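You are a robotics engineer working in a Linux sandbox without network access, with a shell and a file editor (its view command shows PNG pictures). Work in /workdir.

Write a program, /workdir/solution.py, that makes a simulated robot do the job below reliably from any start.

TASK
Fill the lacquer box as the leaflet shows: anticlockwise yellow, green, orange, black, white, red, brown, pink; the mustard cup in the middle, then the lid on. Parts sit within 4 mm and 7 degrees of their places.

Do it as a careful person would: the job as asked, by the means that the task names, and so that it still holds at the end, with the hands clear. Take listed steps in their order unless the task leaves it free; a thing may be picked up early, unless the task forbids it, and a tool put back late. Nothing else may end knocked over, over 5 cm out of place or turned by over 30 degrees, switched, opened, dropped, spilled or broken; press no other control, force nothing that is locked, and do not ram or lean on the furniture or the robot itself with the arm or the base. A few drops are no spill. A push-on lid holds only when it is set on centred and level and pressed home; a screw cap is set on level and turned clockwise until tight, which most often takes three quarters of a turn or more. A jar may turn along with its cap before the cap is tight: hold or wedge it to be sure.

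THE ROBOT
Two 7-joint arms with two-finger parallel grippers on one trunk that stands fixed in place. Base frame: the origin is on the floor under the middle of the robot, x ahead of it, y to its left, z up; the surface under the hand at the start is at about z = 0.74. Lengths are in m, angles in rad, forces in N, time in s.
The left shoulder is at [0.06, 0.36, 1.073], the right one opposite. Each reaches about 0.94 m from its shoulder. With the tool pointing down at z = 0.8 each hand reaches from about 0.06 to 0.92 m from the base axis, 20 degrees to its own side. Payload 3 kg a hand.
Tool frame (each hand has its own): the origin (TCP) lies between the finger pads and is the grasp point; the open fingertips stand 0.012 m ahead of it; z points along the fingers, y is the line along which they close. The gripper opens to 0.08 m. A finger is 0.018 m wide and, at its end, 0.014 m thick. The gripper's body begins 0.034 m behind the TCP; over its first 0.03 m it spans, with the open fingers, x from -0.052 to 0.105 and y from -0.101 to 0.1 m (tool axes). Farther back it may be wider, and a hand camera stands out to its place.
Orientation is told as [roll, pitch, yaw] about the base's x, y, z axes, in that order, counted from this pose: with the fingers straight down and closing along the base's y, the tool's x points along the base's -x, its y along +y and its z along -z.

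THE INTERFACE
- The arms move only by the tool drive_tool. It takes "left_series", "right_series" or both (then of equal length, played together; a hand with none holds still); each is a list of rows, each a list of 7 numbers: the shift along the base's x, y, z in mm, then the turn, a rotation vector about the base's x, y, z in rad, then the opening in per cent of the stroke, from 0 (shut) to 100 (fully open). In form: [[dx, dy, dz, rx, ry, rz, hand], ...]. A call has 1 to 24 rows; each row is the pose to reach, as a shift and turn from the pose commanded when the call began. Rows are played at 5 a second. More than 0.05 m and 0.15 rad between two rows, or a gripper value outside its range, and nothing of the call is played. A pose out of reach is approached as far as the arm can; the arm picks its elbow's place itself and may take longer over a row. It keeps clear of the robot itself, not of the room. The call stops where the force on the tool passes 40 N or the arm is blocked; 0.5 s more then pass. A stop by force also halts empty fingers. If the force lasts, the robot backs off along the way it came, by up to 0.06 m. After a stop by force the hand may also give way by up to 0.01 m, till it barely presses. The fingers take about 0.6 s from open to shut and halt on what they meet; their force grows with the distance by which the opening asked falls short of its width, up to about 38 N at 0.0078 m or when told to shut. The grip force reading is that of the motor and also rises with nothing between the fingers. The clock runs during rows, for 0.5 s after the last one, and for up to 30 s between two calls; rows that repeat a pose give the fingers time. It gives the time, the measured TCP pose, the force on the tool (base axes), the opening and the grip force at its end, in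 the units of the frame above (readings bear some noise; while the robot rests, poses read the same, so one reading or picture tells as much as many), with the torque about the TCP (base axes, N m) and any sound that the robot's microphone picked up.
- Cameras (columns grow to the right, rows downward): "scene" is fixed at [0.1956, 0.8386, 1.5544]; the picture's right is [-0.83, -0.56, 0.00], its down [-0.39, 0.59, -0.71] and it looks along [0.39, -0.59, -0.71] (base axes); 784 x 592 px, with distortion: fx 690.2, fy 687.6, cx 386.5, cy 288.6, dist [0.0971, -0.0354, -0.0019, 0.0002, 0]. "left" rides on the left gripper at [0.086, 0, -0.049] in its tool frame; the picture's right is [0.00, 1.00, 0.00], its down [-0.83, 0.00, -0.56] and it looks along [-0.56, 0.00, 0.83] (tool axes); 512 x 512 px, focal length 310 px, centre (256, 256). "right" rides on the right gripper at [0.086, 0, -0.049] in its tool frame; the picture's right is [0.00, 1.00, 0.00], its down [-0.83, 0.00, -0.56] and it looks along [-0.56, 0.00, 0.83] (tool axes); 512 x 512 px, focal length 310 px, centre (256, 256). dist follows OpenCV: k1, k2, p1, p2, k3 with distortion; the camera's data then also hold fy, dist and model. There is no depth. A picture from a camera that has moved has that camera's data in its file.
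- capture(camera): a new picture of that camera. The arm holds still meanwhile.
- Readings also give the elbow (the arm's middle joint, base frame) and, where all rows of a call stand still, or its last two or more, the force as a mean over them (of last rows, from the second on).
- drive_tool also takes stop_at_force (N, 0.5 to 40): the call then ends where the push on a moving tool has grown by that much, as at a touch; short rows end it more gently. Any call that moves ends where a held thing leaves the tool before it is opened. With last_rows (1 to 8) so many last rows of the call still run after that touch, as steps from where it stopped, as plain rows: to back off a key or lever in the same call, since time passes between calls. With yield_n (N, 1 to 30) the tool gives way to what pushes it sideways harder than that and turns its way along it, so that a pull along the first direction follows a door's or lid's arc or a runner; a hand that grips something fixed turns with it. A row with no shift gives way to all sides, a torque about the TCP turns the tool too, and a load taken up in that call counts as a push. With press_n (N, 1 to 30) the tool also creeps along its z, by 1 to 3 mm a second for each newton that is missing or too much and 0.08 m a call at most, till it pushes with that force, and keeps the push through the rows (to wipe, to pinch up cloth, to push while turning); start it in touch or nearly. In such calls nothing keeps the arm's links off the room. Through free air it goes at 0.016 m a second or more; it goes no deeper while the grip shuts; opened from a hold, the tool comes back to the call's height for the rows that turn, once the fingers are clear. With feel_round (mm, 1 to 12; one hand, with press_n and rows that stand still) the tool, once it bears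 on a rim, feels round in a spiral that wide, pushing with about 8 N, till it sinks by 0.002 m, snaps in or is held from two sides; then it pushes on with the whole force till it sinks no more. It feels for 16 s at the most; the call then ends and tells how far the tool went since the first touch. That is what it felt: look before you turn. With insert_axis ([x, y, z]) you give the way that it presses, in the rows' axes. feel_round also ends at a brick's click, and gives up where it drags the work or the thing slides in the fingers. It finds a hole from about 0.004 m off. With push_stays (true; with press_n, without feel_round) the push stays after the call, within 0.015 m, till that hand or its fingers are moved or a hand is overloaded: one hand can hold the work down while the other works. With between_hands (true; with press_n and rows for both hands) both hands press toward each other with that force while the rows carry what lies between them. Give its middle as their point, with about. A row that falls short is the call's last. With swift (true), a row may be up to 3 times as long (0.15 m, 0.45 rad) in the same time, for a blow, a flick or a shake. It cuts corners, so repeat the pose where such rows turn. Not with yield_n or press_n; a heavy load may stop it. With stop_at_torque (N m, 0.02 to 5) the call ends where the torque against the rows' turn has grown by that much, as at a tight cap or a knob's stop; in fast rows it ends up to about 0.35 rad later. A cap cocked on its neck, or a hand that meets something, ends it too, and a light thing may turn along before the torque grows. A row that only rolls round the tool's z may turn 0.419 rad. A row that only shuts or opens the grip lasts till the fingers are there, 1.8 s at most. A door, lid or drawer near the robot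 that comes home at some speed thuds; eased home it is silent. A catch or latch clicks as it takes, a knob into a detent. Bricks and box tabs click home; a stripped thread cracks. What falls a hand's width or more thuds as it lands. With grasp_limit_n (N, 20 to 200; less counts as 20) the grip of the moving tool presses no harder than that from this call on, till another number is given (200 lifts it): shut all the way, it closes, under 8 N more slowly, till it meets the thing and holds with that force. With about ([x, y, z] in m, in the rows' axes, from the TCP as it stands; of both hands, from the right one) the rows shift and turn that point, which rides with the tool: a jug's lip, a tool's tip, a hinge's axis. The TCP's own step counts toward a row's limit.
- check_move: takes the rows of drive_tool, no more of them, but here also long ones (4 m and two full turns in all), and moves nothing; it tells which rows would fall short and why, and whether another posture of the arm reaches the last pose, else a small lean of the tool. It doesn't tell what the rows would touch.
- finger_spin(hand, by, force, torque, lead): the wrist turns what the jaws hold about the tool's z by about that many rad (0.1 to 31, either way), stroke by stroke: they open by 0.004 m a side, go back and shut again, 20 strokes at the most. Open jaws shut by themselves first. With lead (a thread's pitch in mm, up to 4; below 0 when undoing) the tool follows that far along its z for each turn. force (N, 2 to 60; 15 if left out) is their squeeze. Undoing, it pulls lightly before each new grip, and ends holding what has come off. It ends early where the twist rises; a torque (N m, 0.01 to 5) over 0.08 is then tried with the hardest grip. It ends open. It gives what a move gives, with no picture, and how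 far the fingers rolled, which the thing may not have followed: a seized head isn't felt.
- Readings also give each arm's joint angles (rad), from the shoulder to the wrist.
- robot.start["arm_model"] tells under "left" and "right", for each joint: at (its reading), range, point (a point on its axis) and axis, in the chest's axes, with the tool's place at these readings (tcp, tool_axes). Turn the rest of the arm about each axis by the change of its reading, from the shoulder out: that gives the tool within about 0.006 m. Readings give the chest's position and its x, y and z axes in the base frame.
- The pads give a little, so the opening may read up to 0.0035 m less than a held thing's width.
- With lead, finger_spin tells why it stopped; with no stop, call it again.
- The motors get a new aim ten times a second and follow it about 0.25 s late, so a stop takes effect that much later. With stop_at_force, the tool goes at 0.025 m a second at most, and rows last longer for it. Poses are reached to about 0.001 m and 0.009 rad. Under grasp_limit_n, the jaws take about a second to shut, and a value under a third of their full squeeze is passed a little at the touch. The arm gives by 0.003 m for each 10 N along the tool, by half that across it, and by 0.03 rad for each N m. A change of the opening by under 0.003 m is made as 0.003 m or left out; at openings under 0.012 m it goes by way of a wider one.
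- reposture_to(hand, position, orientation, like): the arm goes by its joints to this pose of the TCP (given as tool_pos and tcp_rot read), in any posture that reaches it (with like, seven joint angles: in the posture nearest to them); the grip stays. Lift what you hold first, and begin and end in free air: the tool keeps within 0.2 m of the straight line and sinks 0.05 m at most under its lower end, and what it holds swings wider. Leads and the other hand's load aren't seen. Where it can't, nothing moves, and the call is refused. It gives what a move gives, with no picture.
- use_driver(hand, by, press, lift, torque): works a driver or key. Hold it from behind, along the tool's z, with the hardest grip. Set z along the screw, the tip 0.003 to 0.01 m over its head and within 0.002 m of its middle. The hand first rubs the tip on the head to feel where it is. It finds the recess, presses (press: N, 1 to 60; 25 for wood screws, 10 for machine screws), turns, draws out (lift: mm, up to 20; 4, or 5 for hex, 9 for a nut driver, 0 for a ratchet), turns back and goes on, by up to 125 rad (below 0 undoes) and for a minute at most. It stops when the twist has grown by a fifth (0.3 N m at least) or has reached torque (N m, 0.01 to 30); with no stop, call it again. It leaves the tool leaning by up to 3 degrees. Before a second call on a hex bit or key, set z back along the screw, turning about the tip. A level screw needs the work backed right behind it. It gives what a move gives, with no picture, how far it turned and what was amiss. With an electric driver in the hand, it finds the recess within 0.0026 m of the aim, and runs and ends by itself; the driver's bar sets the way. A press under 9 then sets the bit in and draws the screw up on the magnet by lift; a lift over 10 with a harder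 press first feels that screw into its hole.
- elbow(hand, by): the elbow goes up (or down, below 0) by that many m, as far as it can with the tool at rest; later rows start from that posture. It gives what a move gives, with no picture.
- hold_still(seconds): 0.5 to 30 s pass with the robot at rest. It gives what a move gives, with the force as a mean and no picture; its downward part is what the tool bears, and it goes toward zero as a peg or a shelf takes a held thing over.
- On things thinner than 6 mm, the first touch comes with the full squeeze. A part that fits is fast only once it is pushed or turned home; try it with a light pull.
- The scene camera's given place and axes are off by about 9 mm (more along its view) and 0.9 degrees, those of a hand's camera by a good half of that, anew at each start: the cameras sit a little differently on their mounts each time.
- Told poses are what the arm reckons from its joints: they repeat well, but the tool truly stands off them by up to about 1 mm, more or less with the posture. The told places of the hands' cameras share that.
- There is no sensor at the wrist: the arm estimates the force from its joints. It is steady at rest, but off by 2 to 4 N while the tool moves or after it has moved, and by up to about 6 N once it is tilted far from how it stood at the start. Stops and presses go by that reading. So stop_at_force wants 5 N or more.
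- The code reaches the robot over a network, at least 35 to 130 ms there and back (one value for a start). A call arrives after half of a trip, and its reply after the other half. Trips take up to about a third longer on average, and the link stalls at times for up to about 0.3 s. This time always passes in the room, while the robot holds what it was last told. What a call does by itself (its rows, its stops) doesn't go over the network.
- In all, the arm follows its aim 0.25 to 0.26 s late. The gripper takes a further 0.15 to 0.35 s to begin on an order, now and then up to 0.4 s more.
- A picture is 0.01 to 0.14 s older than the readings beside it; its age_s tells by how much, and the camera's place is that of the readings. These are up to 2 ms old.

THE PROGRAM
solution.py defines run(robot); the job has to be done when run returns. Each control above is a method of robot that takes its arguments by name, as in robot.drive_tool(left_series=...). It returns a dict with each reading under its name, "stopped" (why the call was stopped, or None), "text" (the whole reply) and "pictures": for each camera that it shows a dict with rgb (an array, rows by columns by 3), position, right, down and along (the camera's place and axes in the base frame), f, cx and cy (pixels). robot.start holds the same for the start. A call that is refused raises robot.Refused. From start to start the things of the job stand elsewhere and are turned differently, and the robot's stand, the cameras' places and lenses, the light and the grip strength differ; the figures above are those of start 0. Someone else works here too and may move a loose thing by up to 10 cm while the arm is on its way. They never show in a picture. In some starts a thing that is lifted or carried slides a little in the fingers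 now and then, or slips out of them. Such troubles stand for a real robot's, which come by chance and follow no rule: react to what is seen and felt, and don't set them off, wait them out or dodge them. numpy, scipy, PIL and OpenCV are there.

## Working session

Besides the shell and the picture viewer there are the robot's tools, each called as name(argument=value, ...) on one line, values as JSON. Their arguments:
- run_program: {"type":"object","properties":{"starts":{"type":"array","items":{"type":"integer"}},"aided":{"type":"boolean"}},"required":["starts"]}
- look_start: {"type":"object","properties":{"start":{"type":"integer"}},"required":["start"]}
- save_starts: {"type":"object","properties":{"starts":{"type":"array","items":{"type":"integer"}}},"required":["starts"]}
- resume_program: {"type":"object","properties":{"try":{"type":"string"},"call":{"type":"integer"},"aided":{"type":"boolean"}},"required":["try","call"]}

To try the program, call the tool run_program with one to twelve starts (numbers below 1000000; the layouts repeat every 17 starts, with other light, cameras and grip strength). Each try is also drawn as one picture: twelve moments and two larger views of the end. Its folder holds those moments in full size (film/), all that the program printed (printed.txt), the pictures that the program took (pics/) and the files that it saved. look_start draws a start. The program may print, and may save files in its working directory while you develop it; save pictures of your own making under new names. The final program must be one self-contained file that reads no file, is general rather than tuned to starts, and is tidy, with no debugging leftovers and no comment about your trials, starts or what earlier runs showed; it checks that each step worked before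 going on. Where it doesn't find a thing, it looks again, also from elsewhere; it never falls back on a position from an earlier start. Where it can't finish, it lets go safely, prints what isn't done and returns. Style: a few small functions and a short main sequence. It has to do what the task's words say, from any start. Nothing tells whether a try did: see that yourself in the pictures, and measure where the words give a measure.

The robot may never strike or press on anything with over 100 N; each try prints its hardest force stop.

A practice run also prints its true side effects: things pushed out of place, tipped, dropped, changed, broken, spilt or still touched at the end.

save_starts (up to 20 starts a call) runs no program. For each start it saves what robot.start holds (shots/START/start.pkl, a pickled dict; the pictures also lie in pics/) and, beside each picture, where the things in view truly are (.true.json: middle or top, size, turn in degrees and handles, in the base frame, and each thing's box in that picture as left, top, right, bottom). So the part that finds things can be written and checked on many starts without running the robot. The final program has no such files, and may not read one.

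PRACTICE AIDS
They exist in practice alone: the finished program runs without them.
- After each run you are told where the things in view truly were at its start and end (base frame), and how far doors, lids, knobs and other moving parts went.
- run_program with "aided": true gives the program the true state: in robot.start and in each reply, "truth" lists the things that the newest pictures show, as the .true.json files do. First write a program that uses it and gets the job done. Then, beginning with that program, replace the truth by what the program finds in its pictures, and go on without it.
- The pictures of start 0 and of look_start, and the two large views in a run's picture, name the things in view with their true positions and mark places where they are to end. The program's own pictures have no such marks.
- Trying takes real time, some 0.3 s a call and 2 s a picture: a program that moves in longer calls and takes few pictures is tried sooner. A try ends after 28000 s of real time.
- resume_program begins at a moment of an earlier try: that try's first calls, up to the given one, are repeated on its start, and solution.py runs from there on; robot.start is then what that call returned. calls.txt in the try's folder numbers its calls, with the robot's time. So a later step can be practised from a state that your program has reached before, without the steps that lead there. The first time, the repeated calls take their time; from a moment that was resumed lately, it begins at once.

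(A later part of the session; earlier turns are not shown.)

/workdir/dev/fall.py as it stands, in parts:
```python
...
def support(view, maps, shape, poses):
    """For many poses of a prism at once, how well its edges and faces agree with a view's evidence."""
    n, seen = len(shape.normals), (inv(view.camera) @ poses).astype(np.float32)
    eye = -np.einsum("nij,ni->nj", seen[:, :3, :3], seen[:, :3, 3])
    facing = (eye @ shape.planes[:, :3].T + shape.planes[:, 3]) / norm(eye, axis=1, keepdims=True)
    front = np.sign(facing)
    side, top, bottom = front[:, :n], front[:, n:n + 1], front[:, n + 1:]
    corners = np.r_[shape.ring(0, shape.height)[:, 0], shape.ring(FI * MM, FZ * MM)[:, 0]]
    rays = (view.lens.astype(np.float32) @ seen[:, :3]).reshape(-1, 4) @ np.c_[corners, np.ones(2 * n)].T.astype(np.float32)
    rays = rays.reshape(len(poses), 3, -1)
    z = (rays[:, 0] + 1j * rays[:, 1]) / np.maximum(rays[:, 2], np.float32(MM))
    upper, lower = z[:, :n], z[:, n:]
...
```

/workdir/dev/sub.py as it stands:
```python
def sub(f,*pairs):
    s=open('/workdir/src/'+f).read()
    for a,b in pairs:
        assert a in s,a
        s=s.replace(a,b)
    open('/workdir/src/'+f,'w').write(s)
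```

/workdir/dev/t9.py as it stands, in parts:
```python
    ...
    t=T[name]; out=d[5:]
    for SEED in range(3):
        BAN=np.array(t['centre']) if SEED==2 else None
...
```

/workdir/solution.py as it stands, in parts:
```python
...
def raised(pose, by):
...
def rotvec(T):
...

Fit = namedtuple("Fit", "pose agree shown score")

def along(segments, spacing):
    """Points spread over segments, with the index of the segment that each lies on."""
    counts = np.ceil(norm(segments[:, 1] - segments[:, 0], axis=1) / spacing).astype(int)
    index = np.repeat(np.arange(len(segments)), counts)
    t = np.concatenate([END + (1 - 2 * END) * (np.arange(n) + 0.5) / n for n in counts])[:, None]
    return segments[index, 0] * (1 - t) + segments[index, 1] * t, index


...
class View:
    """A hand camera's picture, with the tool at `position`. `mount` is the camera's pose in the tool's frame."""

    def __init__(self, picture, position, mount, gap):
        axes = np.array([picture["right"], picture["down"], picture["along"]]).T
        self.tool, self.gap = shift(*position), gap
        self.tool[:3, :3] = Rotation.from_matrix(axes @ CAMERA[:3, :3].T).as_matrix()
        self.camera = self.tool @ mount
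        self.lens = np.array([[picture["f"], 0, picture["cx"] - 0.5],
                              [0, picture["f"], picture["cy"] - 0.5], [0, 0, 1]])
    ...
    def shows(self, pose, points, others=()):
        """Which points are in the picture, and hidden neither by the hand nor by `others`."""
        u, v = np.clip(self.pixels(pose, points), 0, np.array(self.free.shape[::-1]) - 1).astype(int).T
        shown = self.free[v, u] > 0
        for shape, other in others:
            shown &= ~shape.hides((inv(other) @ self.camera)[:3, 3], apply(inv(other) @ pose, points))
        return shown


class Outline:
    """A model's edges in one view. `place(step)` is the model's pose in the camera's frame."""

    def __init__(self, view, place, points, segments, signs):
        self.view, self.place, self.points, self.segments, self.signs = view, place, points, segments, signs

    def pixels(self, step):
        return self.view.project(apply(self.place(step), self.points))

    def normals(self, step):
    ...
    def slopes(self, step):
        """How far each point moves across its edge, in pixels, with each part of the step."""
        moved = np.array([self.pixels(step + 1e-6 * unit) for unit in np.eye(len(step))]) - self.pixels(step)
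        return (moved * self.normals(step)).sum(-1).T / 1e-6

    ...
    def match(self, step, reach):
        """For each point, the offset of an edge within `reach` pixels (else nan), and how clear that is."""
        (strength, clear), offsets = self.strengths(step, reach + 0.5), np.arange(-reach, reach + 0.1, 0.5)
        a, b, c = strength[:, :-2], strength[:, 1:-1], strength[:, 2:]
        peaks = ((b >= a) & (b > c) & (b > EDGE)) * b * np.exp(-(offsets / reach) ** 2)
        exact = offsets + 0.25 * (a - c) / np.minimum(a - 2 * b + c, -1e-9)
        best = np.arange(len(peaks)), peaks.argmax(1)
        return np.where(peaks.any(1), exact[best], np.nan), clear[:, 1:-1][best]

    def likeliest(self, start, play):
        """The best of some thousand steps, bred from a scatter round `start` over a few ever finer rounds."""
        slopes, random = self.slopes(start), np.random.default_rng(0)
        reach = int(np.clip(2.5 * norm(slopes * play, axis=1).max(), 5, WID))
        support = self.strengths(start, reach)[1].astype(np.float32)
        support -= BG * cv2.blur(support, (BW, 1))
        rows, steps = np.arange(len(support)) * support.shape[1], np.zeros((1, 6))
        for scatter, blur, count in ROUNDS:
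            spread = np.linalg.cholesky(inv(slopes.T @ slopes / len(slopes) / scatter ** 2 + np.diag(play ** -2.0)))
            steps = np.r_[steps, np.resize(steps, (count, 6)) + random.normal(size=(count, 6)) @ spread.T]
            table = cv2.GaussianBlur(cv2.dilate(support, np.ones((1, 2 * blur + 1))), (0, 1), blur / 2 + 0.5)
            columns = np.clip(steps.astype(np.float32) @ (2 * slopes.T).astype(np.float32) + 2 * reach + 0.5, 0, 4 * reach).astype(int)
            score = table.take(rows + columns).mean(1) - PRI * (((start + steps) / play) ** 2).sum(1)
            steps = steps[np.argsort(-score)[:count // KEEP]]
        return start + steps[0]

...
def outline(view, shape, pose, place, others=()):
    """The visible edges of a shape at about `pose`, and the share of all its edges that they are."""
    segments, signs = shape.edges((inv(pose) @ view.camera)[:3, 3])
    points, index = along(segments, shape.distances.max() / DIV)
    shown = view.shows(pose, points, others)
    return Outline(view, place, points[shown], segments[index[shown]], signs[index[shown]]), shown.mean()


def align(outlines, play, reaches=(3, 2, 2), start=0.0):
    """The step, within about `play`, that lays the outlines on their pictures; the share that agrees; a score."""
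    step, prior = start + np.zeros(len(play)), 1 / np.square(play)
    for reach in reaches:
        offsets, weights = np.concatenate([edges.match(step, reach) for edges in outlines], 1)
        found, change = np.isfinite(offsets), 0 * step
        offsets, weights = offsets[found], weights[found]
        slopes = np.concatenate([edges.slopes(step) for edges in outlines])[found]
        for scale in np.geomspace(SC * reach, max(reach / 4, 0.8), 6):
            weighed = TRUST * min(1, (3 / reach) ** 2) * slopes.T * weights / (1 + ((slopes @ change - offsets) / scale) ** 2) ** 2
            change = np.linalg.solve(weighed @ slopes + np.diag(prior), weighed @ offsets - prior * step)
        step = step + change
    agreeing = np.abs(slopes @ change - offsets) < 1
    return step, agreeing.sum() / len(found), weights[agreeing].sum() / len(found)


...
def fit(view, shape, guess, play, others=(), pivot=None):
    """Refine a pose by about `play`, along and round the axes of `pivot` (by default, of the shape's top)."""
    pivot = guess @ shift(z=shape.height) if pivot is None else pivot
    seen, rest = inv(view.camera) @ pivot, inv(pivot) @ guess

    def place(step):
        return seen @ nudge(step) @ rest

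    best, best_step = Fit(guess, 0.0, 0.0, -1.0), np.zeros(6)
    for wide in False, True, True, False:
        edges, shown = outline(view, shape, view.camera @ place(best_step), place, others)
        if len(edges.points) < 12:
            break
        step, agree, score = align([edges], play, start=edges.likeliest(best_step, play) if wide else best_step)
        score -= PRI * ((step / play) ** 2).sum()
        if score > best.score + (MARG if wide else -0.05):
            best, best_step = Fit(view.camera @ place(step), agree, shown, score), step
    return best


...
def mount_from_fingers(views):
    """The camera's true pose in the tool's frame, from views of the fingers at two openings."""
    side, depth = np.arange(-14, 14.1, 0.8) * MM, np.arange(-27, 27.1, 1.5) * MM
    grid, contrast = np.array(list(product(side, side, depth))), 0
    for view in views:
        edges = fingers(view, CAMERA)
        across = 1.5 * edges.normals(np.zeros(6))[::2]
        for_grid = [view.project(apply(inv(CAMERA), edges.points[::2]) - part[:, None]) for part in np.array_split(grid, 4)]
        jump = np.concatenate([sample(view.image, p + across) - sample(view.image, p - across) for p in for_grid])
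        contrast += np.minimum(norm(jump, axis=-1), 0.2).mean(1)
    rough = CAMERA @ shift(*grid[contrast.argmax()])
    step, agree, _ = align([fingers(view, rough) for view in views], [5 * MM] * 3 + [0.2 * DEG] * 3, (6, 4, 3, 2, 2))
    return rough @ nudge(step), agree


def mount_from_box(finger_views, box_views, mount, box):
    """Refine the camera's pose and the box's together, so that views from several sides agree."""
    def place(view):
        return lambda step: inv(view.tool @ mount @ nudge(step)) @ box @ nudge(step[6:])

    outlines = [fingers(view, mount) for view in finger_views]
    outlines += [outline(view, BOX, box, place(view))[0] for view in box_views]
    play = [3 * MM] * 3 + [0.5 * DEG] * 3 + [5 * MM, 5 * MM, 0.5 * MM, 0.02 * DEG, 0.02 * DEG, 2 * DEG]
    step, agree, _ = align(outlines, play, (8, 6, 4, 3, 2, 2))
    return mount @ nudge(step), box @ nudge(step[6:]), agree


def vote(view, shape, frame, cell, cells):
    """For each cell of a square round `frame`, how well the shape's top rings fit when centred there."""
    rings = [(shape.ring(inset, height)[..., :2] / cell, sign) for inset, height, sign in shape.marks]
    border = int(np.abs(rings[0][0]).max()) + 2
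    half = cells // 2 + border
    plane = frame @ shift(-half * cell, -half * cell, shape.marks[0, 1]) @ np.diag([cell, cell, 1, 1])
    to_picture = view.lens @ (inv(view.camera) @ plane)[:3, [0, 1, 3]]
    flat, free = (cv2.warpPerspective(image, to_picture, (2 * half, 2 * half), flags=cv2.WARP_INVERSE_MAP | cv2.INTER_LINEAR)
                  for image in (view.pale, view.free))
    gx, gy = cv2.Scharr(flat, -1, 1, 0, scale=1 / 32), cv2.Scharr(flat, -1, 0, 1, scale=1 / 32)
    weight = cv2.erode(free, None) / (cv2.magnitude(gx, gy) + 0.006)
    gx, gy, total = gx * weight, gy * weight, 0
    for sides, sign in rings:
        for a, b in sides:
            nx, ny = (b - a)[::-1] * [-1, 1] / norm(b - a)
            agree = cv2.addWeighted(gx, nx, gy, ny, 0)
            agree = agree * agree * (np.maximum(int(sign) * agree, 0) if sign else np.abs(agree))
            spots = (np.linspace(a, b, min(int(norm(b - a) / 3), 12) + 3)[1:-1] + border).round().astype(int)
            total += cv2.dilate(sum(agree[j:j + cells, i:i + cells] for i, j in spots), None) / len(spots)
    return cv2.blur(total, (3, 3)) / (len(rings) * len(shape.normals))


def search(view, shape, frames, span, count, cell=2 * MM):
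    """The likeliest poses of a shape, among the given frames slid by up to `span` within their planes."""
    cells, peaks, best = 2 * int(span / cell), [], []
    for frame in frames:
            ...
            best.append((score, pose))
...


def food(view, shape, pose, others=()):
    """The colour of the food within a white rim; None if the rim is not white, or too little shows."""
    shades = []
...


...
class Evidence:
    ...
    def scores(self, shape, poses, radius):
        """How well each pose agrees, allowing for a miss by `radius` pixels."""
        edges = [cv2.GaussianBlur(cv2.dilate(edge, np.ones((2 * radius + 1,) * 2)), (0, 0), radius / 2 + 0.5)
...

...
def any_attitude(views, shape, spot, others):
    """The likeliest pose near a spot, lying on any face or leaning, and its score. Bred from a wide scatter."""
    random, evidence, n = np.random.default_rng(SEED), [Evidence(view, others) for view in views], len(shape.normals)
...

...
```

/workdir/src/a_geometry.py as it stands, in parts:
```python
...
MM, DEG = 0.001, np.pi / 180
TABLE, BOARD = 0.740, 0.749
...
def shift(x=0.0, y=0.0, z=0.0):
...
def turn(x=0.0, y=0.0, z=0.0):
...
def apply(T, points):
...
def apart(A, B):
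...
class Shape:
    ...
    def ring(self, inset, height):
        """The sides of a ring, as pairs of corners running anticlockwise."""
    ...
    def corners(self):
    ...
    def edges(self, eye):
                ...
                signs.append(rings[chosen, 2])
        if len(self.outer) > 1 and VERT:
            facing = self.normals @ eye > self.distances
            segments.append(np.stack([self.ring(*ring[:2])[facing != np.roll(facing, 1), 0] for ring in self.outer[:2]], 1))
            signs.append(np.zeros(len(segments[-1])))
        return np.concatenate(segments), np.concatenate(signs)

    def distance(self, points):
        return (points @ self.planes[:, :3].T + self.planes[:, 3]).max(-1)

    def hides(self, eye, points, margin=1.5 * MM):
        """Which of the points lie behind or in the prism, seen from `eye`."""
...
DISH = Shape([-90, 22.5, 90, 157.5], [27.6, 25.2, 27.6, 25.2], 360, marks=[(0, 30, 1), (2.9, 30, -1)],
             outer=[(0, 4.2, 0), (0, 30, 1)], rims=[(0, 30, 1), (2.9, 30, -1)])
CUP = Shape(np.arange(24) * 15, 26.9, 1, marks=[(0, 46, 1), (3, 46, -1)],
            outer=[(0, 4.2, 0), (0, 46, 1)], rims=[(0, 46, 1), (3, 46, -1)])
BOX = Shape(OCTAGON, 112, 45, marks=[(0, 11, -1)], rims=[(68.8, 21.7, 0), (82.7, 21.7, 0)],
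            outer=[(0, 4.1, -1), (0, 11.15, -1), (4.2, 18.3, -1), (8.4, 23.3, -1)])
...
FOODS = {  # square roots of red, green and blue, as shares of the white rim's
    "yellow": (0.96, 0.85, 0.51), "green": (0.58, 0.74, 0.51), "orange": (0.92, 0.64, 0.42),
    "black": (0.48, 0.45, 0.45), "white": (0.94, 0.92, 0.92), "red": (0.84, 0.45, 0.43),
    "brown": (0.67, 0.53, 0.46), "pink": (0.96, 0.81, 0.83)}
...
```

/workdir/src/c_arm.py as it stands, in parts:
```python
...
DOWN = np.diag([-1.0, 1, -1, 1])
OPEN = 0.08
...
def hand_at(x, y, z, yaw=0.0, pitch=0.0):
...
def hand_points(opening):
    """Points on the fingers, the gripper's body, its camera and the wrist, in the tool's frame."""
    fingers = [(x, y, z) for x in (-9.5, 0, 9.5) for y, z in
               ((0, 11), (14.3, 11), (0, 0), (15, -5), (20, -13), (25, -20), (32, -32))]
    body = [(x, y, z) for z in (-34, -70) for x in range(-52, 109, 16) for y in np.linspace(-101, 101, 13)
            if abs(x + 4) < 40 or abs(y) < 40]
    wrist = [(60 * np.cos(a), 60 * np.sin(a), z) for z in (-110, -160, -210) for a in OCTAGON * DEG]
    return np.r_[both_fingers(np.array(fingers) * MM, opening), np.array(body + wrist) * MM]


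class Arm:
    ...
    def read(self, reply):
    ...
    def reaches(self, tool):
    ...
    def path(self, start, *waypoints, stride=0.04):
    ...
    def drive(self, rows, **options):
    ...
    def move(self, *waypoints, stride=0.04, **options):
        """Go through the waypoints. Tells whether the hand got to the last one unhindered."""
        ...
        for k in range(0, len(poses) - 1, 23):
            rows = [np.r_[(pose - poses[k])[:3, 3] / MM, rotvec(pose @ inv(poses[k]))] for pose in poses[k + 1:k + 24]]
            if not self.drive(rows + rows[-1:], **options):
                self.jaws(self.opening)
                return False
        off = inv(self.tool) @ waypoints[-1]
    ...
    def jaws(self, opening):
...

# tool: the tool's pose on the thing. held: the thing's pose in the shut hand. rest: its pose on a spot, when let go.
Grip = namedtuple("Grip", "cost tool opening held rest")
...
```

View /workdir/pics/b.png

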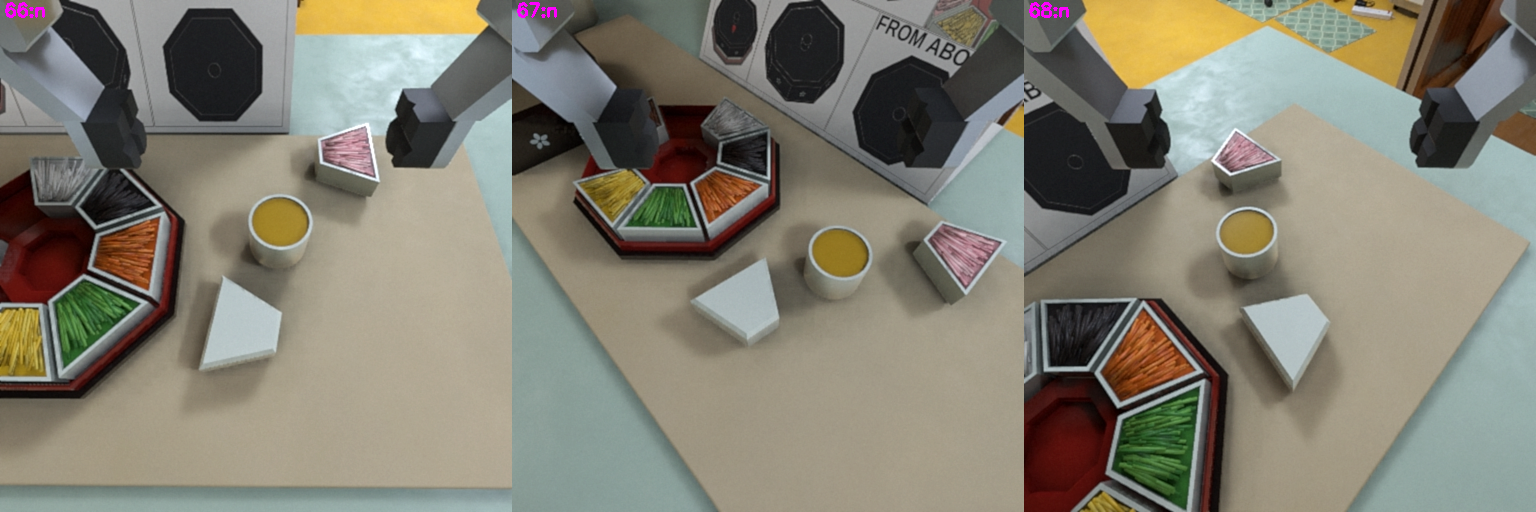

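```bash
cd /workdir && cp -r src dev/src_before_tidy && cat > /tmp/e1.py <<'E'
exec(open('/workdir/dev/sub.py').read())
sub('a_geometry.py',
('''        if len(self.outer) > 1 and VERT:
            facing = self.normals @ eye > self.distances
            segments.append(np.stack([self.ring(*ring[:2])[facing != np.roll(facing, 1), 0] for ring in self.outer[:2]], 1))
''','''        if len(self.outer) > 1:
            facing = self.normals @ eye > self.distances
            flanks = facing != np.roll(facing, 1)
            segments.append(np.stack([self.ring(*ring[:2])[flanks, 0] for ring in self.outer[:2]], 1))
'''),
('''    def distance(self, points):
''','''    def distance(self, points):
        """How far points lie outside the prism, at least."""
'''))
E
python3 /tmp/e1.py
cat > src/b_vision.py <<'E'


# ---------------------------------------------------------------- pictures

# The hand camera's nominal pose in the tool's frame, and the outlines of one finger and of the hand.
CAMERA = np.array([[0, -0.827, -0.5622, 0.086], [1, 0, 0, 0], [0, -0.5622, 0.827, -0.0483], [0, 0, 0, 1]])
FINGER_EDGES = MM * np.array([
    [(9.0, 1, 10.1), (9.0, 14.1, 10.1)], [(9.0, 9.2, 10.1), (8.2, 9.7, -5.3)],
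    [(9.0, 14.1, 10.1), (8.2, 14.8, -5.3)], [(8.2, 8.05, -5.3), (-8.2, 8.05, -5.3)],
    [(-8.2, 0, -5.3), (-8.2, 8.05, -5.3)], [(9.4, 15.2, -5.3), (10.1, 24.3, -20)],
    [(-9.4, 8.0, -5.3), (-10.1, 16.45, -20)]])
HAND_HULLS = MM * np.array([[(x, y, z) for x in (-half, half) for y, z in corners] for half, corners in (
    (10, [(-1, 11), (15, 11), (16, -6), (-1, -6)]),
    (11, [(6, -5), (16, -5), (37, -38), (14, -38)]),
    (32, [(-41, -33), (60, -33), (60, -45), (-41, -45)]))])
FAINT = 0.012  # the weakest step in brightness that counts as an edge
STRAY = 0.004  # what a fit loses in score for straying from its guess by the play allowed

# agree: the share of its edges that the picture bears out. shown: the share of them that is in view.
Fit = namedtuple("Fit", "pose agree shown score")


def along(segments, spacing):
    """Points spread over segments, with the index of the segment that each lies on."""
    counts = np.ceil(norm(segments[:, 1] - segments[:, 0], axis=1) / spacing).astype(int)
    index = np.repeat(np.arange(len(segments)), counts)
    t = np.concatenate([0.05 + 0.9 * (np.arange(n) + 0.5) / n for n in counts])[:, None]
    return segments[index, 0] * (1 - t) + segments[index, 1] * t, index


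def both_fingers(points, gap):
    points = points + [0, gap / 2, 0]
    return np.concatenate([points, points * [1, -1, 1]])


def sample(image, pixels):
    rows = pixels.reshape(len(pixels), -1, 2).astype(np.float32)
    values = cv2.remap(image, rows, None, cv2.INTER_CUBIC, borderMode=cv2.BORDER_REPLICATE)
    return values.reshape(pixels.shape[:-1] + image.shape[2:])


def gradients(image):
    return cv2.Sobel(image, -1, 1, 0, scale=1 / 8), cv2.Sobel(image, -1, 0, 1, scale=1 / 8)


class View:
    """A hand camera's picture, with the tool at `position`. `mount` is the camera's pose in the tool's frame."""

    def __init__(self, picture, position, mount, gap):
        axes = np.array([picture["right"], picture["down"], picture["along"]]).T
        self.tool, self.gap = shift(*position), gap
        self.tool[:3, :3] = Rotation.from_matrix(axes @ CAMERA[:3, :3].T).as_matrix()
        self.camera = self.tool @ mount
        self.lens = np.array([[picture["f"], 0, picture["cx"] - 0.5],
                              [0, picture["f"], picture["cy"] - 0.5], [0, 0, 1]])
        self.image = np.sqrt(picture["rgb"].astype(np.float32) / 255)
        self.pale = cv2.GaussianBlur(self.image.min(-1), (0, 0), 0.7)
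        rough = cv2.blur(norm(gradients(self.image), axis=(0, 3)), (4, 4))
        self.clutter = FAINT + 6 * cv2.erode(rough, np.ones((7, 7)))
        self.free = np.pad(np.ones(np.array(self.pale.shape) - 8, np.uint8), 4)
        for hull in both_fingers(HAND_HULLS, gap):
            cv2.fillConvexPoly(self.free, cv2.convexHull(self.pixels(self.tool, hull).astype(np.int32)), 0)

    def project(self, points):
        rays = points @ self.lens.T
        return rays[..., :2] / np.maximum(rays[..., 2:], MM)

    def pixels(self, pose, points):
        return self.project(apply(inv(self.camera) @ pose, points))

    def shows(self, pose, points, others=()):
        """Which points are in the picture, and hidden neither by the hand nor by `others`."""
        u, v = np.clip(self.pixels(pose, points), 0, np.array(self.free.shape[::-1]) - 1).astype(int).T
        shown = self.free[v, u] > 0
        for shape, other in others:
            shown &= ~shape.hides((inv(other) @ self.camera)[:3, 3], apply(inv(other) @ pose, points))
        return shown


class Outline:
    """A model's edges in one view. `place(step)` is the model's pose in the camera's frame."""

    def __init__(self, view, place, points, segments, signs):
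        self.view, self.place, self.points, self.segments, self.signs = view, place, points, segments, signs

    def pixels(self, step):
        return self.view.project(apply(self.place(step), self.points))

    def normals(self, step):
        ends = self.view.project(apply(self.place(step), self.segments))
        run = ends[:, 1] - ends[:, 0]
        return run[:, ::-1] * [-1, 1] / (norm(run, axis=1, keepdims=True) + 1e-9)

    def slopes(self, step):
        """How far each point moves across its edge, in pixels, with each part of the step."""
        moved = np.array([self.pixels(step + 1e-6 * unit) for unit in np.eye(len(step))]) - self.pixels(step)
        return (moved * self.normals(step)).sum(-1).T / 1e-6

    def strengths(self, step, reach):
        """How strong, and how clear, an edge of the expected kind is at each half pixel across each point."""
        pixels, across = self.pixels(step)[:, None], self.normals(step)[:, None]
        line, run = pixels + across * np.arange(-reach - 0.5, reach + 0.6, 0.5)[:, None], across[..., ::-1] * [-1, 1]
        profile = np.mean([sample(self.view.image, line + k * run) for k in (-3, -1, 1, 3)], 0)
        pale, signs = profile.min(-1), self.signs[:, None]
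        either = norm(profile[:, 2:] - profile[:, :-2], axis=-1) / 1.7
        strength = np.where(signs == 0, either, np.maximum(signs * (pale[:, :-2] - pale[:, 2:]), 0.3 * either))
        return strength, np.tanh(np.maximum(strength - FAINT / 2, 0) / sample(self.view.clutter, line[:, 1:-1]))

    def match(self, step, reach):
        """For each point, the offset of an edge within `reach` pixels (else nan), and how clear that is."""
        (strength, clear), offsets = self.strengths(step, reach + 0.5), np.arange(-reach, reach + 0.1, 0.5)
        a, b, c = strength[:, :-2], strength[:, 1:-1], strength[:, 2:]
        peaks = ((b >= a) & (b > c) & (b > FAINT)) * b * np.exp(-(offsets / reach) ** 2)
        exact = offsets + 0.25 * (a - c) / np.minimum(a - 2 * b + c, -1e-9)
        best = np.arange(len(peaks)), peaks.argmax(1)
        return np.where(peaks.any(1), exact[best], np.nan), clear[:, 1:-1][best]

    def likeliest(self, start, play):
        """The best of some thousand steps, bred from a scatter round `start` over a few ever finer rounds."""
        slopes, random = self.slopes(start), np.random.default_rng(0)
        reach = int(np.clip(2.5 * norm(slopes * play, axis=1).max(), 5, 36))
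        support = self.strengths(start, reach)[1].astype(np.float32)
        support -= cv2.blur(support, (21, 1))
        rows, steps = np.arange(len(support)) * support.shape[1], np.zeros((1, 6))
        for scatter, blur, count in (99, 5, 12000), (2.5, 3, 6000), (1.5, 2, 4000), (1, 1, 2000), (0.5, 0, 1000):
            spread = np.linalg.cholesky(inv(slopes.T @ slopes / len(slopes) / scatter ** 2 + np.diag(play ** -2.0)))
            steps = np.r_[steps, np.resize(steps, (count, 6)) + random.normal(size=(count, 6)) @ spread.T]
            table = cv2.GaussianBlur(cv2.dilate(support, np.ones((1, 2 * blur + 1))), (0, 1), blur / 2 + 0.5)
            columns = steps.astype(np.float32) @ (2 * slopes.T).astype(np.float32) + 2 * reach + 0.5
            score = table.take(rows + columns.clip(0, 4 * reach).astype(int)).mean(1)
            score = score - STRAY * (((start + steps) / play) ** 2).sum(1)
            steps = steps[np.argsort(-score)[:count // 20]]
        return start + steps[0]


def outline(view, shape, pose, place, others=()):
    """The visible edges of a shape at about `pose`, and the share of all its edges that they are."""
    segments, signs = shape.edges((inv(pose) @ view.camera)[:3, 3])
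    points, index = along(segments, shape.distances.max() / 8)
    shown = view.shows(pose, points, others)
    return Outline(view, place, points[shown], segments[index[shown]], signs[index[shown]]), shown.mean()


def align(outlines, play, reaches=(3, 2, 2), start=0.0):
    """The step, within about `play`, that lays the outlines on their pictures; the share that agrees; a score."""
    step, prior = start + np.zeros(len(play)), 1 / np.square(play)
    for reach in reaches:
        offsets, weights = np.concatenate([edges.match(step, reach) for edges in outlines], 1)
        found, change = np.isfinite(offsets), 0 * step
        offsets, weights = offsets[found], weights[found]
        slopes = np.concatenate([edges.slopes(step) for edges in outlines])[found]
        for scale in np.geomspace(1.5 * reach, max(reach / 4, 0.8), 6):
            trust = 4 * min(1, (3 / reach) ** 2) * weights / (1 + ((slopes @ change - offsets) / scale) ** 2) ** 2
            weighed = slopes.T * trust
            change = np.linalg.solve(weighed @ slopes + np.diag(prior), weighed @ offsets - prior * step)
        step = step + change
    agreeing = np.abs(slopes @ change - offsets) < 1
    return step, agreeing.sum() / len(found), weights[agreeing].sum() / len(found)


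def nudge(step):
    return shift(*step[:3]) @ turn(*step[3:6])


def fit(view, shape, guess, play, others=(), pivot=None):
    """Refine a pose by about `play`, along and round the axes of `pivot` (by default, of the shape's top)."""
    pivot = guess @ shift(z=shape.height) if pivot is None else pivot
    seen, rest = inv(view.camera) @ pivot, inv(pivot) @ guess

    def place(step):
        return seen @ nudge(step) @ rest

    best, best_step = Fit(guess, 0.0, 0.0, -1.0), np.zeros(6)
    for wide in False, True, True, False:
        edges, shown = outline(view, shape, view.camera @ place(best_step), place, others)
        if len(edges.points) < 12:
            break
        step, agree, score = align([edges], play, start=edges.likeliest(best_step, play) if wide else best_step)
        score -= STRAY * ((step / play) ** 2).sum()
        if score > best.score + (0.01 if wide else -0.05):
            best, best_step = Fit(view.camera @ place(step), agree, shown, score), step
    return best


def fingers(view, mount):
    segments = both_fingers(FINGER_EDGES, view.gap)
    points, index = along(segments, 3 * MM)
    return Outline(view, lambda step: inv(mount @ nudge(step)), points, segments[index], 0 * index)


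def mount_from_fingers(views):
    """The camera's true pose in the tool's frame, from views of the fingers at two openings."""
    side, depth = np.arange(-14, 14.1, 0.8) * MM, np.arange(-27, 27.1, 1.5) * MM
    grid, contrast = np.array(list(product(side, side, depth))), 0
    for view in views:
        edges = fingers(view, CAMERA)
        points, across = apply(inv(CAMERA), edges.points[::2]), 1.5 * edges.normals(np.zeros(6))[::2]
        parts = [view.project(points - part[:, None]) for part in np.array_split(grid, 4)]
        jump = np.concatenate([sample(view.image, p + across) - sample(view.image, p - across) for p in parts])
        contrast += np.minimum(norm(jump, axis=-1), 0.2).mean(1)
    rough = CAMERA @ shift(*grid[contrast.argmax()])
    step, agree, _ = align([fingers(view, rough) for view in views], [5 * MM] * 3 + [0.2 * DEG] * 3, (6, 4, 3, 2, 2))
    return rough @ nudge(step), agree


def mount_from_box(finger_views, box_views, mount, box):
    """Refine the camera's pose and the box's together, so that views from several sides agree."""
    def place(view):
        return lambda step: inv(view.tool @ mount @ nudge(step)) @ box @ nudge(step[6:])

    outlines = [fingers(view, mount) for view in finger_views]
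    outlines += [outline(view, BOX, box, place(view))[0] for view in box_views]
    play = [3 * MM] * 3 + [0.5 * DEG] * 3 + [5 * MM, 5 * MM, 0.5 * MM, 0.02 * DEG, 0.02 * DEG, 2 * DEG]
    step, agree, _ = align(outlines, play, (8, 6, 4, 3, 2, 2))
    return mount @ nudge(step), box @ nudge(step[6:]), agree


def vote(view, shape, frame, cell, cells):
    """For each cell of a square round `frame`, how well the shape's top rings fit when centred there."""
    rings = [(shape.ring(inset, height)[..., :2] / cell, sign) for inset, height, sign in shape.marks]
    border = int(np.abs(rings[0][0]).max()) + 2
    half = cells // 2 + border
    plane = frame @ shift(-half * cell, -half * cell, shape.marks[0, 1]) @ np.diag([cell, cell, 1, 1])
    warp, flags = view.lens @ (inv(view.camera) @ plane)[:3, [0, 1, 3]], cv2.WARP_INVERSE_MAP | cv2.INTER_LINEAR
    flat, free = (cv2.warpPerspective(image, warp, (2 * half,) * 2, flags=flags) for image in (view.pale, view.free))
    gx, gy = cv2.Scharr(flat, -1, 1, 0, scale=1 / 32), cv2.Scharr(flat, -1, 0, 1, scale=1 / 32)
    weight = cv2.erode(free, None) / (cv2.magnitude(gx, gy) + FAINT / 2)
    gx, gy, total = gx * weight, gy * weight, 0
    for sides, sign in rings:
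        for a, b in sides:
            nx, ny = (b - a)[::-1] * [-1, 1] / norm(b - a)
            agree = cv2.addWeighted(gx, nx, gy, ny, 0)
            agree = agree * agree * (np.maximum(int(sign) * agree, 0) if sign else np.abs(agree))
            spots = (np.linspace(a, b, min(int(norm(b - a) / 3), 12) + 3)[1:-1] + border).round().astype(int)
            total += cv2.dilate(sum(agree[j:j + cells, i:i + cells] for i, j in spots), None) / len(spots)
    return cv2.blur(total, (3, 3)) / (len(rings) * len(shape.normals))


def search(view, shape, frames, span, count, cell):
    """The likeliest poses of a shape, among the given frames slid by up to `span` within their planes."""
    cells, peaks, best = 2 * int(span / cell), [], []
    for frame in frames:
        score = vote(view, shape, frame, cell, cells)
        for j, i in np.argwhere((score == cv2.dilate(score, np.ones((15, 15)))) & (score > 0.2)):
            peaks.append((score[j, i], frame @ shift((i - cells // 2) * cell, (j - cells // 2) * cell)))
    for score, pose in sorted(peaks, key=lambda peak: -peak[0])[:500]:
        if len(best) < count and all(apart(pose, other) > 0.02 for _, other in best):
            best.append((score, pose))
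    return best


def food(view, shape, pose, others=()):
    """The colour of the food within a white rim; None if the rim is not white, or too little shows."""
    shades = []
    for insets in ([1.4 * MM], np.arange(8, 21, 3) * MM):
        points = np.concatenate([along(shape.ring(inset, shape.height), 3 * MM)[0] for inset in insets])
        points = points[view.shows(pose, points, others)]
        if len(points) < 10:
            return None
        shades.append(np.median(sample(view.image, view.pixels(pose, points)), 0))
    rim, inside = shades
    if rim.min() < max(0.8 * rim.max(), 0.45):
        return None
    misfit = np.log(np.array(list(FOODS.values())) * rim / np.maximum(inside, 0.01))
    misfit = norm(misfit - 0.6 * misfit.mean(1, keepdims=True), axis=1)
    return list(FOODS)[misfit.argmin()] if misfit.min() < 0.25 else None
E
cat > src/b_wfallen.py <<'E'


# ---------------------------------------------------------------- things that have fallen

def edge_maps(gx, gy):
    """For eight directions, how much of a straight edge there is at each pixel, from 0 to 1."""
    (u, v), edges = np.meshgrid(*[np.arange(-6, 7)] * 2), []
    for angle in np.arange(8) * np.pi / 8:
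        c, s = float(np.cos(angle)), float(np.sin(angle))
        line = np.exp(-((u * c + v * s) / 5) ** 2 - (v * c - u * s) ** 2)
        edges.append(norm(cv2.filter2D(gy * c - gx * s, -1, line / line.sum()), axis=-1))
    return (edges / (cv2.dilate(np.max(edges, 0), np.ones((5, 5))) + 1.5 * np.median(edges) + 0.0015)) ** 2


def cover_map(view, others):
    """For each pixel, the height under which a point would be hidden by the hand or by a known thing."""
    cover = np.where(view.free, 0, 9).astype(np.float32)
    for shape, pose in others:
        if shape is not BOX:
            hull = cv2.convexHull(view.pixels(pose, shape.corners()).clip(-2000, 2000).astype(np.int32))
            top = apply(pose, shape.corners())[:, 2].max() + 5 * MM
            cover = np.maximum(cover, cv2.fillConvexPoly(0 * cover, hull, top))
    return cv2.dilate(cover, np.ones((5, 5)))


def china_white(view, others):
    """The colour that the known dishes' rims have in a view."""
    shades = [np.ones((1, 3))]
    for shape, pose in others:
        if shape in (DISH, CUP):
            rim = along(shape.ring(1.4 * MM, shape.height), 3 * MM)[0]
            shades.append(sample(view.image, view.pixels(pose, rim))[view.shows(pose, rim)])
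    return np.median(np.concatenate(shades), 0)


class Evidence:
    """What a view shows of a dish or the cup in any attitude: edges (layers 0 to 7), plain china, and food."""

    CHINA, FOOD = 8, 9

    def __init__(self, view, others):
        image = cv2.GaussianBlur(view.image, (0, 0), 1)
        gx, gy = gradients(image)
        shade = np.log((image + 0.02) / (china_white(view, others) + 0.02))
        tint = norm(shade - shade.mean(-1, keepdims=True), axis=-1)
        rough = cv2.medianBlur(norm([gx, gy], axis=(0, 3)), 5) / (image.mean(-1) + 0.1)
        filled = np.tanh((rough / 0.03) ** 2 + (tint / 0.3) ** 4)
        self.view, self.edges, self.cover = view, edge_maps(gx, gy), cover_map(view, others)
        self.faces = [(1 - filled) / (1 + (tint / 0.05) ** 2) * (shade.mean(-1) > -0.7), 2 * filled - 1]

    def scores(self, shape, poses, radius):
        """How well each pose agrees, allowing for a miss by `radius` pixels."""
        edges = [cv2.GaussianBlur(cv2.dilate(edge, np.ones((2 * radius + 1,) * 2)), (0, 0), radius / 2 + 0.5)
                 for edge in self.edges]
        maps = np.array([edge - 0.7 * cv2.blur(edge, (41, 41)) for edge in edges] + self.faces, np.float32)
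        scores = []
        for part in np.array_split(poses, len(poses) // 2000 + 1):
            seen = inv(self.view.camera) @ part
            lenses = np.concatenate([self.view.lens @ seen[:, :3], part[:, 2:3]], 1).astype(np.float32).swapaxes(0, 1)
            eyes = -np.einsum("nij,ni->nj", seen[:, :3, :3], seen[:, :3, 3])
            facing = (eyes @ shape.planes[:, :3].T + shape.planes[:, 3]) / norm(eyes, axis=1, keepdims=True)
            scores.append(self.of_edges(maps, lenses, shape, facing) + self.of_faces(maps, lenses, shape, facing))
        return np.concatenate(scores)

    @staticmethod
    def place(lenses, points):
        """The points' columns, rows and heights, for each pose."""
        u, v, depth, height = lenses @ np.c_[points, np.ones(len(points))].T.astype(np.float32)
        return u / np.maximum(depth, MM), v / np.maximum(depth, MM), height

    def look_up(self, maps, lenses, layer, points, if_hidden):
        u, v, height = self.place(lenses, points)
        u, v = ((pixel + 0.5).clip(0, maps.shape[-1] - 1).astype(int) for pixel in (u, v))
        return np.where(height > self.cover[v, u], maps[layer, v, u], if_hidden)

    def of_edges(self, maps, lenses, shape, facing):
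        """How well the edges agree. Those of the silhouette count most."""
        n = len(shape.normals)
        side, top, bottom = np.split(np.sign(facing), [n, n + 1], 1)
        upper, lower, foot = shape.ring(0, shape.height), shape.ring(0, 4.2 * MM), shape.ring(3 * MM, 0)
        a, b = np.r_[upper, lower, foot, np.stack([upper[:, 0], lower[:, 0]], 1)].swapaxes(0, 1)
        du, dv, _ = np.subtract(self.place(lenses, b), self.place(lenses, a))
        direction = (np.arctan2(dv, du) * (8 / np.pi) + 16.5).astype(int) % 8
        bevel = np.sign(4.2 * facing[:, :n] + 3 * facing[:, n + 1:])
        fronts = np.c_[side + top, side + bevel, bevel + bottom, side + np.roll(side, 1, 1)]
        within = (fronts > 0) * np.repeat([1, 0.2, 0.2, 0.4 * (shape is DISH)], n)
        weights = np.where(fronts == 0, 1, within) * np.hypot(du, dv) ** 0.5
        edges = np.mean([self.look_up(maps, lenses, direction, a + t * (b - a), 0.1) for t in (0.2, 0.5, 0.8)], 0)
        return (edges * weights).sum(1) / weights.sum(1)

    def of_faces(self, maps, lenses, shape, facing):
        """How well the faces agree: china on the sides and the bottom, food at the top."""
        n, upper, lower = len(shape.normals), shape.ring(0, shape.height), shape.ring(0, 4.2 * MM)
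        ends = [ring[:, 0] * [0.5, 0.5, 1] for ring in (upper, lower)]
        china = np.c_[self.look_up(maps, lenses, self.CHINA, (upper + lower).mean(1) / 2, 0.2),
                      self.look_up(maps, lenses, self.CHINA, ends[1], 0.2).mean(1)]
        areas = np.maximum(np.delete(facing, n, 1), 0) * np.r_[[4 / n] * n, 2]
        filled = [self.look_up(maps, lenses, self.FOOD, end, 0).mean(1) for end in ends] * facing[:, n:].T.clip(0, 0.4)
        return 0.3 * ((china * areas).sum(1) / (areas.sum(1) + 0.3) + filled[0] - filled[1])


def any_attitude(views, shape, spot, others):
    """The likeliest pose near a spot, lying on any face or leaning, and its score. Bred from a wide scatter."""
    random, evidence, n = np.random.default_rng(0), [Evidence(view, others) for view in views], len(shape.normals)
    count = 800000 // n
    resting = Rotation.concatenate([Rotation.align_vectors([[0, 0, -1]], [down])[0] for down in shape.planes[:, :3]])
    turns = (Rotation.from_rotvec(np.outer(random.uniform(0, 2 * np.pi, count), [0, 0, 1]))
             * resting[random.choice(n + 2, count, p=np.r_[[4 / n] * n, 1, 1] / 6)])
    middles = [*spot, BOARD + 0.033] + random.uniform(-1, 1, (count, 3)) * [0.14, 0.14, 0.027]
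    for radius, count, scatter in ((6, 40000, 5), (5, 20000, 4), (4, 10000, 3), (3, 10000, 2), (2, 6000, 1.5),
                                   (1, 4000, 1), (1, 2000, 0.5), (0, 1000, 0.3), (0, 20, 0)):
        poses = np.tile(np.eye(4), (len(middles), 1, 1))
        poses[:, :3, :3], poses[:, :3, 3] = turns.as_matrix(), middles + turns.apply([0, 0, -shape.height / 2])
        room = np.min([middles[:, 2] - TABLE - 0.01] + [
            other.distance(apply(inv(pose), middles)) - (other is not BOX) * 0.01 for other, pose in others], 0)
        scores = np.mean([shown.scores(shape, poses, radius) for shown in evidence], 0) - (room < 0)
        parents = np.resize(np.argsort(-scores)[:count // 20], count)
        steps = random.normal(size=(count, 6)) * scatter * (np.arange(count) >= count // 20)[:, None]
        middles, turns = middles[parents] + steps[:, :3] * MM, Rotation.from_rotvec(steps[:, 3:] / 30) * turns[parents]
    return poses[scores.argmax()], scores.max()
E
sed -i 's/for SEED in range(3):/for SEED in range(1):/' dev/t9.py; python3 dev/t9.py
```

```text
010_start7 | 0.65 e1.0 t-0 [-0.7 -0.7] 4.8
010_start12 | 0.63 e0.2 t1 [-0.3 -1. ] 4.7
010_start14 | 0.70 e0.8 t0 [1.  0.2] 4.4
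010_start13 | 0.69 e1.0 t1 [0.3 0.9] 3.9
008_start1 | 0.58 e1.8 t-0 [-0. -0.] 4.2
010_start12 | 0.59 e3.2 t4 [0.  0.1] 4.9
```

```bash
cd /workdir && cat > /tmp/e2.py <<'E'
exec(open('/workdir/dev/sub.py').read())
s=open('/workdir/src/c_arm.py').read()
i=s.index("# tool: the tool's pose on the thing.")
s=s[:i]+'''# ---------------------------------------------------------------- grips

# tool: the tool's pose on the thing. held: the thing's pose in the shut hand. rest: its pose on a spot, when let go.
Grip = namedtuple("Grip", "cost tool opening held rest")


@lru_cache
def grips(shape):
    """Ways to take a shape that stands about upright, plainest first. A dish is held by its parallel sides."""
    if shape is DISH:
        height, openings, offsets, leans = 30, [(72, 0), (63, 0.5), (80, 0.3)], [0, -6, 6, -12, 12], range(-42, 43, 6)
        yaws = list(product((0, 180), (0, -10, 10, -20, 20)))
    elif shape is CUP:
        height, openings, offsets, leans = 46, [(72, 0), (63, 0.5)], [0], range(-36, 37, 6)
        yaws = list(product(range(0, 360, 15), [0]))
    else:
        height, openings, offsets, leans = 70, [(60, 0)], [0], [0]
        yaws = list(product(range(0, 360, 45), [0]))
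    found = []
    for (side, skew), x, lean in product(yaws, offsets, leans):
        square = turn(z=side * DEG) @ shift(x * MM, 0, height * MM) @ turn(y=lean * DEG) @ DOWN
        cost = abs(skew) / 10 + (x / 7) ** 2 + abs(lean) / 8
        found += [Grip(cost + extra, turn(z=skew * DEG) @ square, opening * MM, inv(square), np.eye(4))
                  for opening, extra in openings]
    return sorted(found, key=lambda grip: grip.cost)


def flattest(shape, held, faces):
    """How nearly down the table lets the hand turn one of these faces of a held thing, and that pose of it."""
    options = [(np.pi, None)]
    for pitch in np.arange(-20, 61, 5) * DEG:
        tool = hand_at(0, 0, 0, pitch=pitch)
        pose = tool @ held
        floor = apply(pose, shape.corners())[:, 2].min()
        if apply(tool, hand_points(OPEN))[:, 2].min() > floor + 0.011:
            options.append((np.arccos(min(-(faces @ pose[2, :3]).min(), 1)), raised(pose, -floor)))
    return min(options, key=lambda option: option[0])


def by_the_sides(shape):
    """Grips that turn a fallen thing onto its bottom or, if it is upside down, onto a side."""
    sides, skews, offsets = range(0, 360, 15), [0], [0]
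    if shape is DISH:
        sides, skews, offsets = (0, 180), (0, -11, 11, -22, 22), range(-14, 15, 7)
    for side, x, share, lean in product(sides, offsets, (0.3, 0.5, 0.7), range(50, 311, 10)):
        square = turn(z=side * DEG) @ shift(x * MM, 0, share * shape.height) @ turn(y=lean * DEG) @ DOWN
        slope, rest = flattest(shape, inv(square), shape.planes[-1:, :3])
        cost = (x / 14) ** 2 + abs(share - 0.5) * 2 + slope / (15 * DEG)
        for skew, (opening, extra) in product(skews, [(OPEN, 0), (0.066, 0.7)]) if slope < 111 * DEG else []:
            yield Grip(cost + abs(skew) / 15 + extra, turn(z=skew * DEG) @ square, opening, inv(square), rest)


def by_top_and_bottom():
    """Grips that turn a dish off its parallel sides, onto a slanted one."""
    spots = DISH.ring(7 * MM, DISH.height / 2)
    for spot, side, lean in product(np.r_[spots[:, 0], spots.mean(1)], (-90, 90), range(0, 360, 10)):
        square = shift(*spot) @ turn(x=side * DEG) @ turn(y=lean * DEG) @ DOWN
        slope, rest = flattest(DISH, inv(square), DISH.normals[1::2])
        for opening, extra in [(0.052, 0), (0.04, 0.7)] if slope < 44 * DEG else []:
            yield Grip(6 + slope / (15 * DEG) + extra, square, opening, inv(square), rest)


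@lru_cache
def righting_grips(shape):
    return sorted([*by_the_sides(shape), *(by_top_and_bottom() if shape is DISH else [])], key=lambda grip: grip.cost)
'''
open('/workdir/src/c_arm.py','w').write(s)
sub('c_arm.py',
('''            rows = [np.r_[(pose - poses[k])[:3, 3] / MM, rotvec(pose @ inv(poses[k]))] for pose in poses[k + 1:k + 24]]
''','''            start, *ahead = poses[k:k + 24]
            rows = [np.r_[(pose - start)[:3, 3] / MM, rotvec(pose @ inv(start))] for pose in ahead]
'''),
('''    fingers = [(x, y, z) for x in (-9.5, 0, 9.5) for y, z in
               ((0, 11), (14.3, 11), (0, 0), (15, -5), (20, -13), (25, -20), (32, -32))]
''','''    finger = [(x, y, z) for x in (-9.5, 0, 9.5) for y, z in
              ((0, 11), (14.3, 11), (0, 0), (15, -5), (20, -13), (25, -20), (32, -32))]
'''),('both_fingers(np.array(fingers) * MM','both_fingers(np.array(finger) * MM'),
('''            if not self.drive(rows + rows[-1:], **options):
                self.jaws(self.opening)
''','''            if not self.drive(rows + rows[-1:], **options):
                self.jaws(self.opening)  # come to rest, and read the pose anew
'''))
E
python3 /tmp/e2.py
cat > dev/probe.py <<'E'

def run(robot):
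    out=[]
    for side in 'left','right':
        arm=Arm(robot,side); arm.move(arm.rest)
        for x in 0.35,0.49:
          for y in (-0.12,0.08,0.24,0.36):
            line=f'{side} {x} {y} '
            for yaw in range(-180,180,30):
                T=hand_at(x,y,0.785,yaw*DEG,60*DEG)
                if not arm.reaches(T): line+=' .'; continue
                P=arm.path(arm.tool,raised(T,0.07),T,stride=0.06)[1:]
                P=[P[int(i)] for i in np.linspace(0,len(P)-1,min(len(P),24))]
                rows=[[*map(float,np.r_[(p-arm.tool)[:3,3]/MM,rotvec(p@inv(arm.tool))]),100.] for p in P]
                try: r=robot.check_move(**{side+'_series':rows})['text']
                except robot.Refused as e: r='REF '+str(e)
                out.append((side,x,y,yaw,r)); line+=' '+('X' if 'short' in r else 'R' if 'REF' in r else 'o')
            print(line)
    open('out.txt','w').write('\n'.join(map(str,out)))
E
cat src/*.py dev/probe.py > solution.py; python3 -c "
import solution as s,time
t=time.time(); print(len(s.righting_grips(s.DISH)),len(s.righting_grips(s.CUP)),time.time()-t)"
```

```text
7232 3024 2.156902313232422/workdir/solution.py:684: RuntimeWarning: invalid value encountered in arccos
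  options.append((np.arccos(min(-(faces @ pose[2, :3]).min(), 1)), raised(pose, -floor)))
```

run_program(starts=[0], aided=true)

```text
start 0: the program ran to its end; ended at 17 s after 125 calls; force stops 0; side effects: none; picture: runs/012_start0/film.png
truly, at the start (base frame, m): egg yolk dish middle [0.674, 0.019, 0.764], turned -174.0 degrees; cucumber dish middle [0.771, -0.118, 0.764], turned 21.0 degrees; carrot dish middle [0.522, 0.011, 0.764], turned -14.0 degrees; mushroom dish middle [0.772, 0.09, 0.764], turned 0.0 degrees; radish dish middle [0.538, 0.09, 0.764], turned 0.0 degrees; red pepper dish middle [0.636, -0.156, 0.762], turned 70.0 degrees; beef dish middle [0.538, -0.084, 0.764], turned 0.0 degrees; shrimp dish middle [0.772, 0.003, 0.764], turned 0.0 degrees; mustard cup middle [0.655, 0.09, 0.772], turned -90.0 degrees; lacquer lid middle [0.617, 0.54, 0.788], turned -74.0 degrees; lacquer box middle [0.655, 0.275, 0.761], turned -90.0 degrees; beige platter board middle [0.655, 0.265, 0.744], turned -90.0 degrees; platter leaflet middle [0.932, 0.241, 0.873], turned -89.0 degrees
truly, at the end (base frame, m): egg yolk dish middle [0.674, 0.019, 0.764], turned -174.0 degrees; cucumber dish middle [0.771, -0.118, 0.764], turned 21.0 degrees; carrot dish middle [0.522, 0.011, 0.764], turned -14.0 degrees; mushroom dish middle [0.772, 0.09, 0.764], turned 0.0 degrees; radish dish middle [0.538, 0.09, 0.764], turned 0.0 degrees; red pepper dish middle [0.636, -0.156, 0.762], turned 70.0 degrees; shrimp dish middle [0.772, 0.003, 0.764], turned 0.0 degrees; mustard cup middle [0.655, 0.09, 0.772], turned -90.0 degrees; lacquer lid middle [0.617, 0.54, 0.788], turned -74.0 degrees; lacquer box middle [0.655, 0.275,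 0.761], turned -90.0 degrees; beige platter board middle [0.655, 0.265, 0.744], turned -90.0 degrees
left 0.35 -0.12  X o o o o o o o . . X X
left 0.35 0.08  X o o o o o o o . . . X
left 0.35 0.24  . . o o o o o o o . . .
left 0.35 0.36  . . . o o o o o o o . .
left 0.49 -0.12  o o o . . . . o . . o o
left 0.49 0.08  o o o o o o o o o . . X
left 0.49 0.24  X o o o o o o o o . . .
left 0.49 0.36  X o o o o o o o o o . .
right 0.35 -0.12  X X . . o o o o o o o o
right 0.35 0.08  X X X . . o o o o o o o
right 0.35 0.24  X X X . . o o . . . . X
right 0.35 0.36  X X o . . o . . . . . .
right 0.49 -0.12  X X . . o o o o o o o o
right 0.49 0.08  o o . . . o o . . o o o
right 0.49 0.24  X o o . . o . . . . . o
right 0.49 0.36  X X o . . . . . . . . .
```

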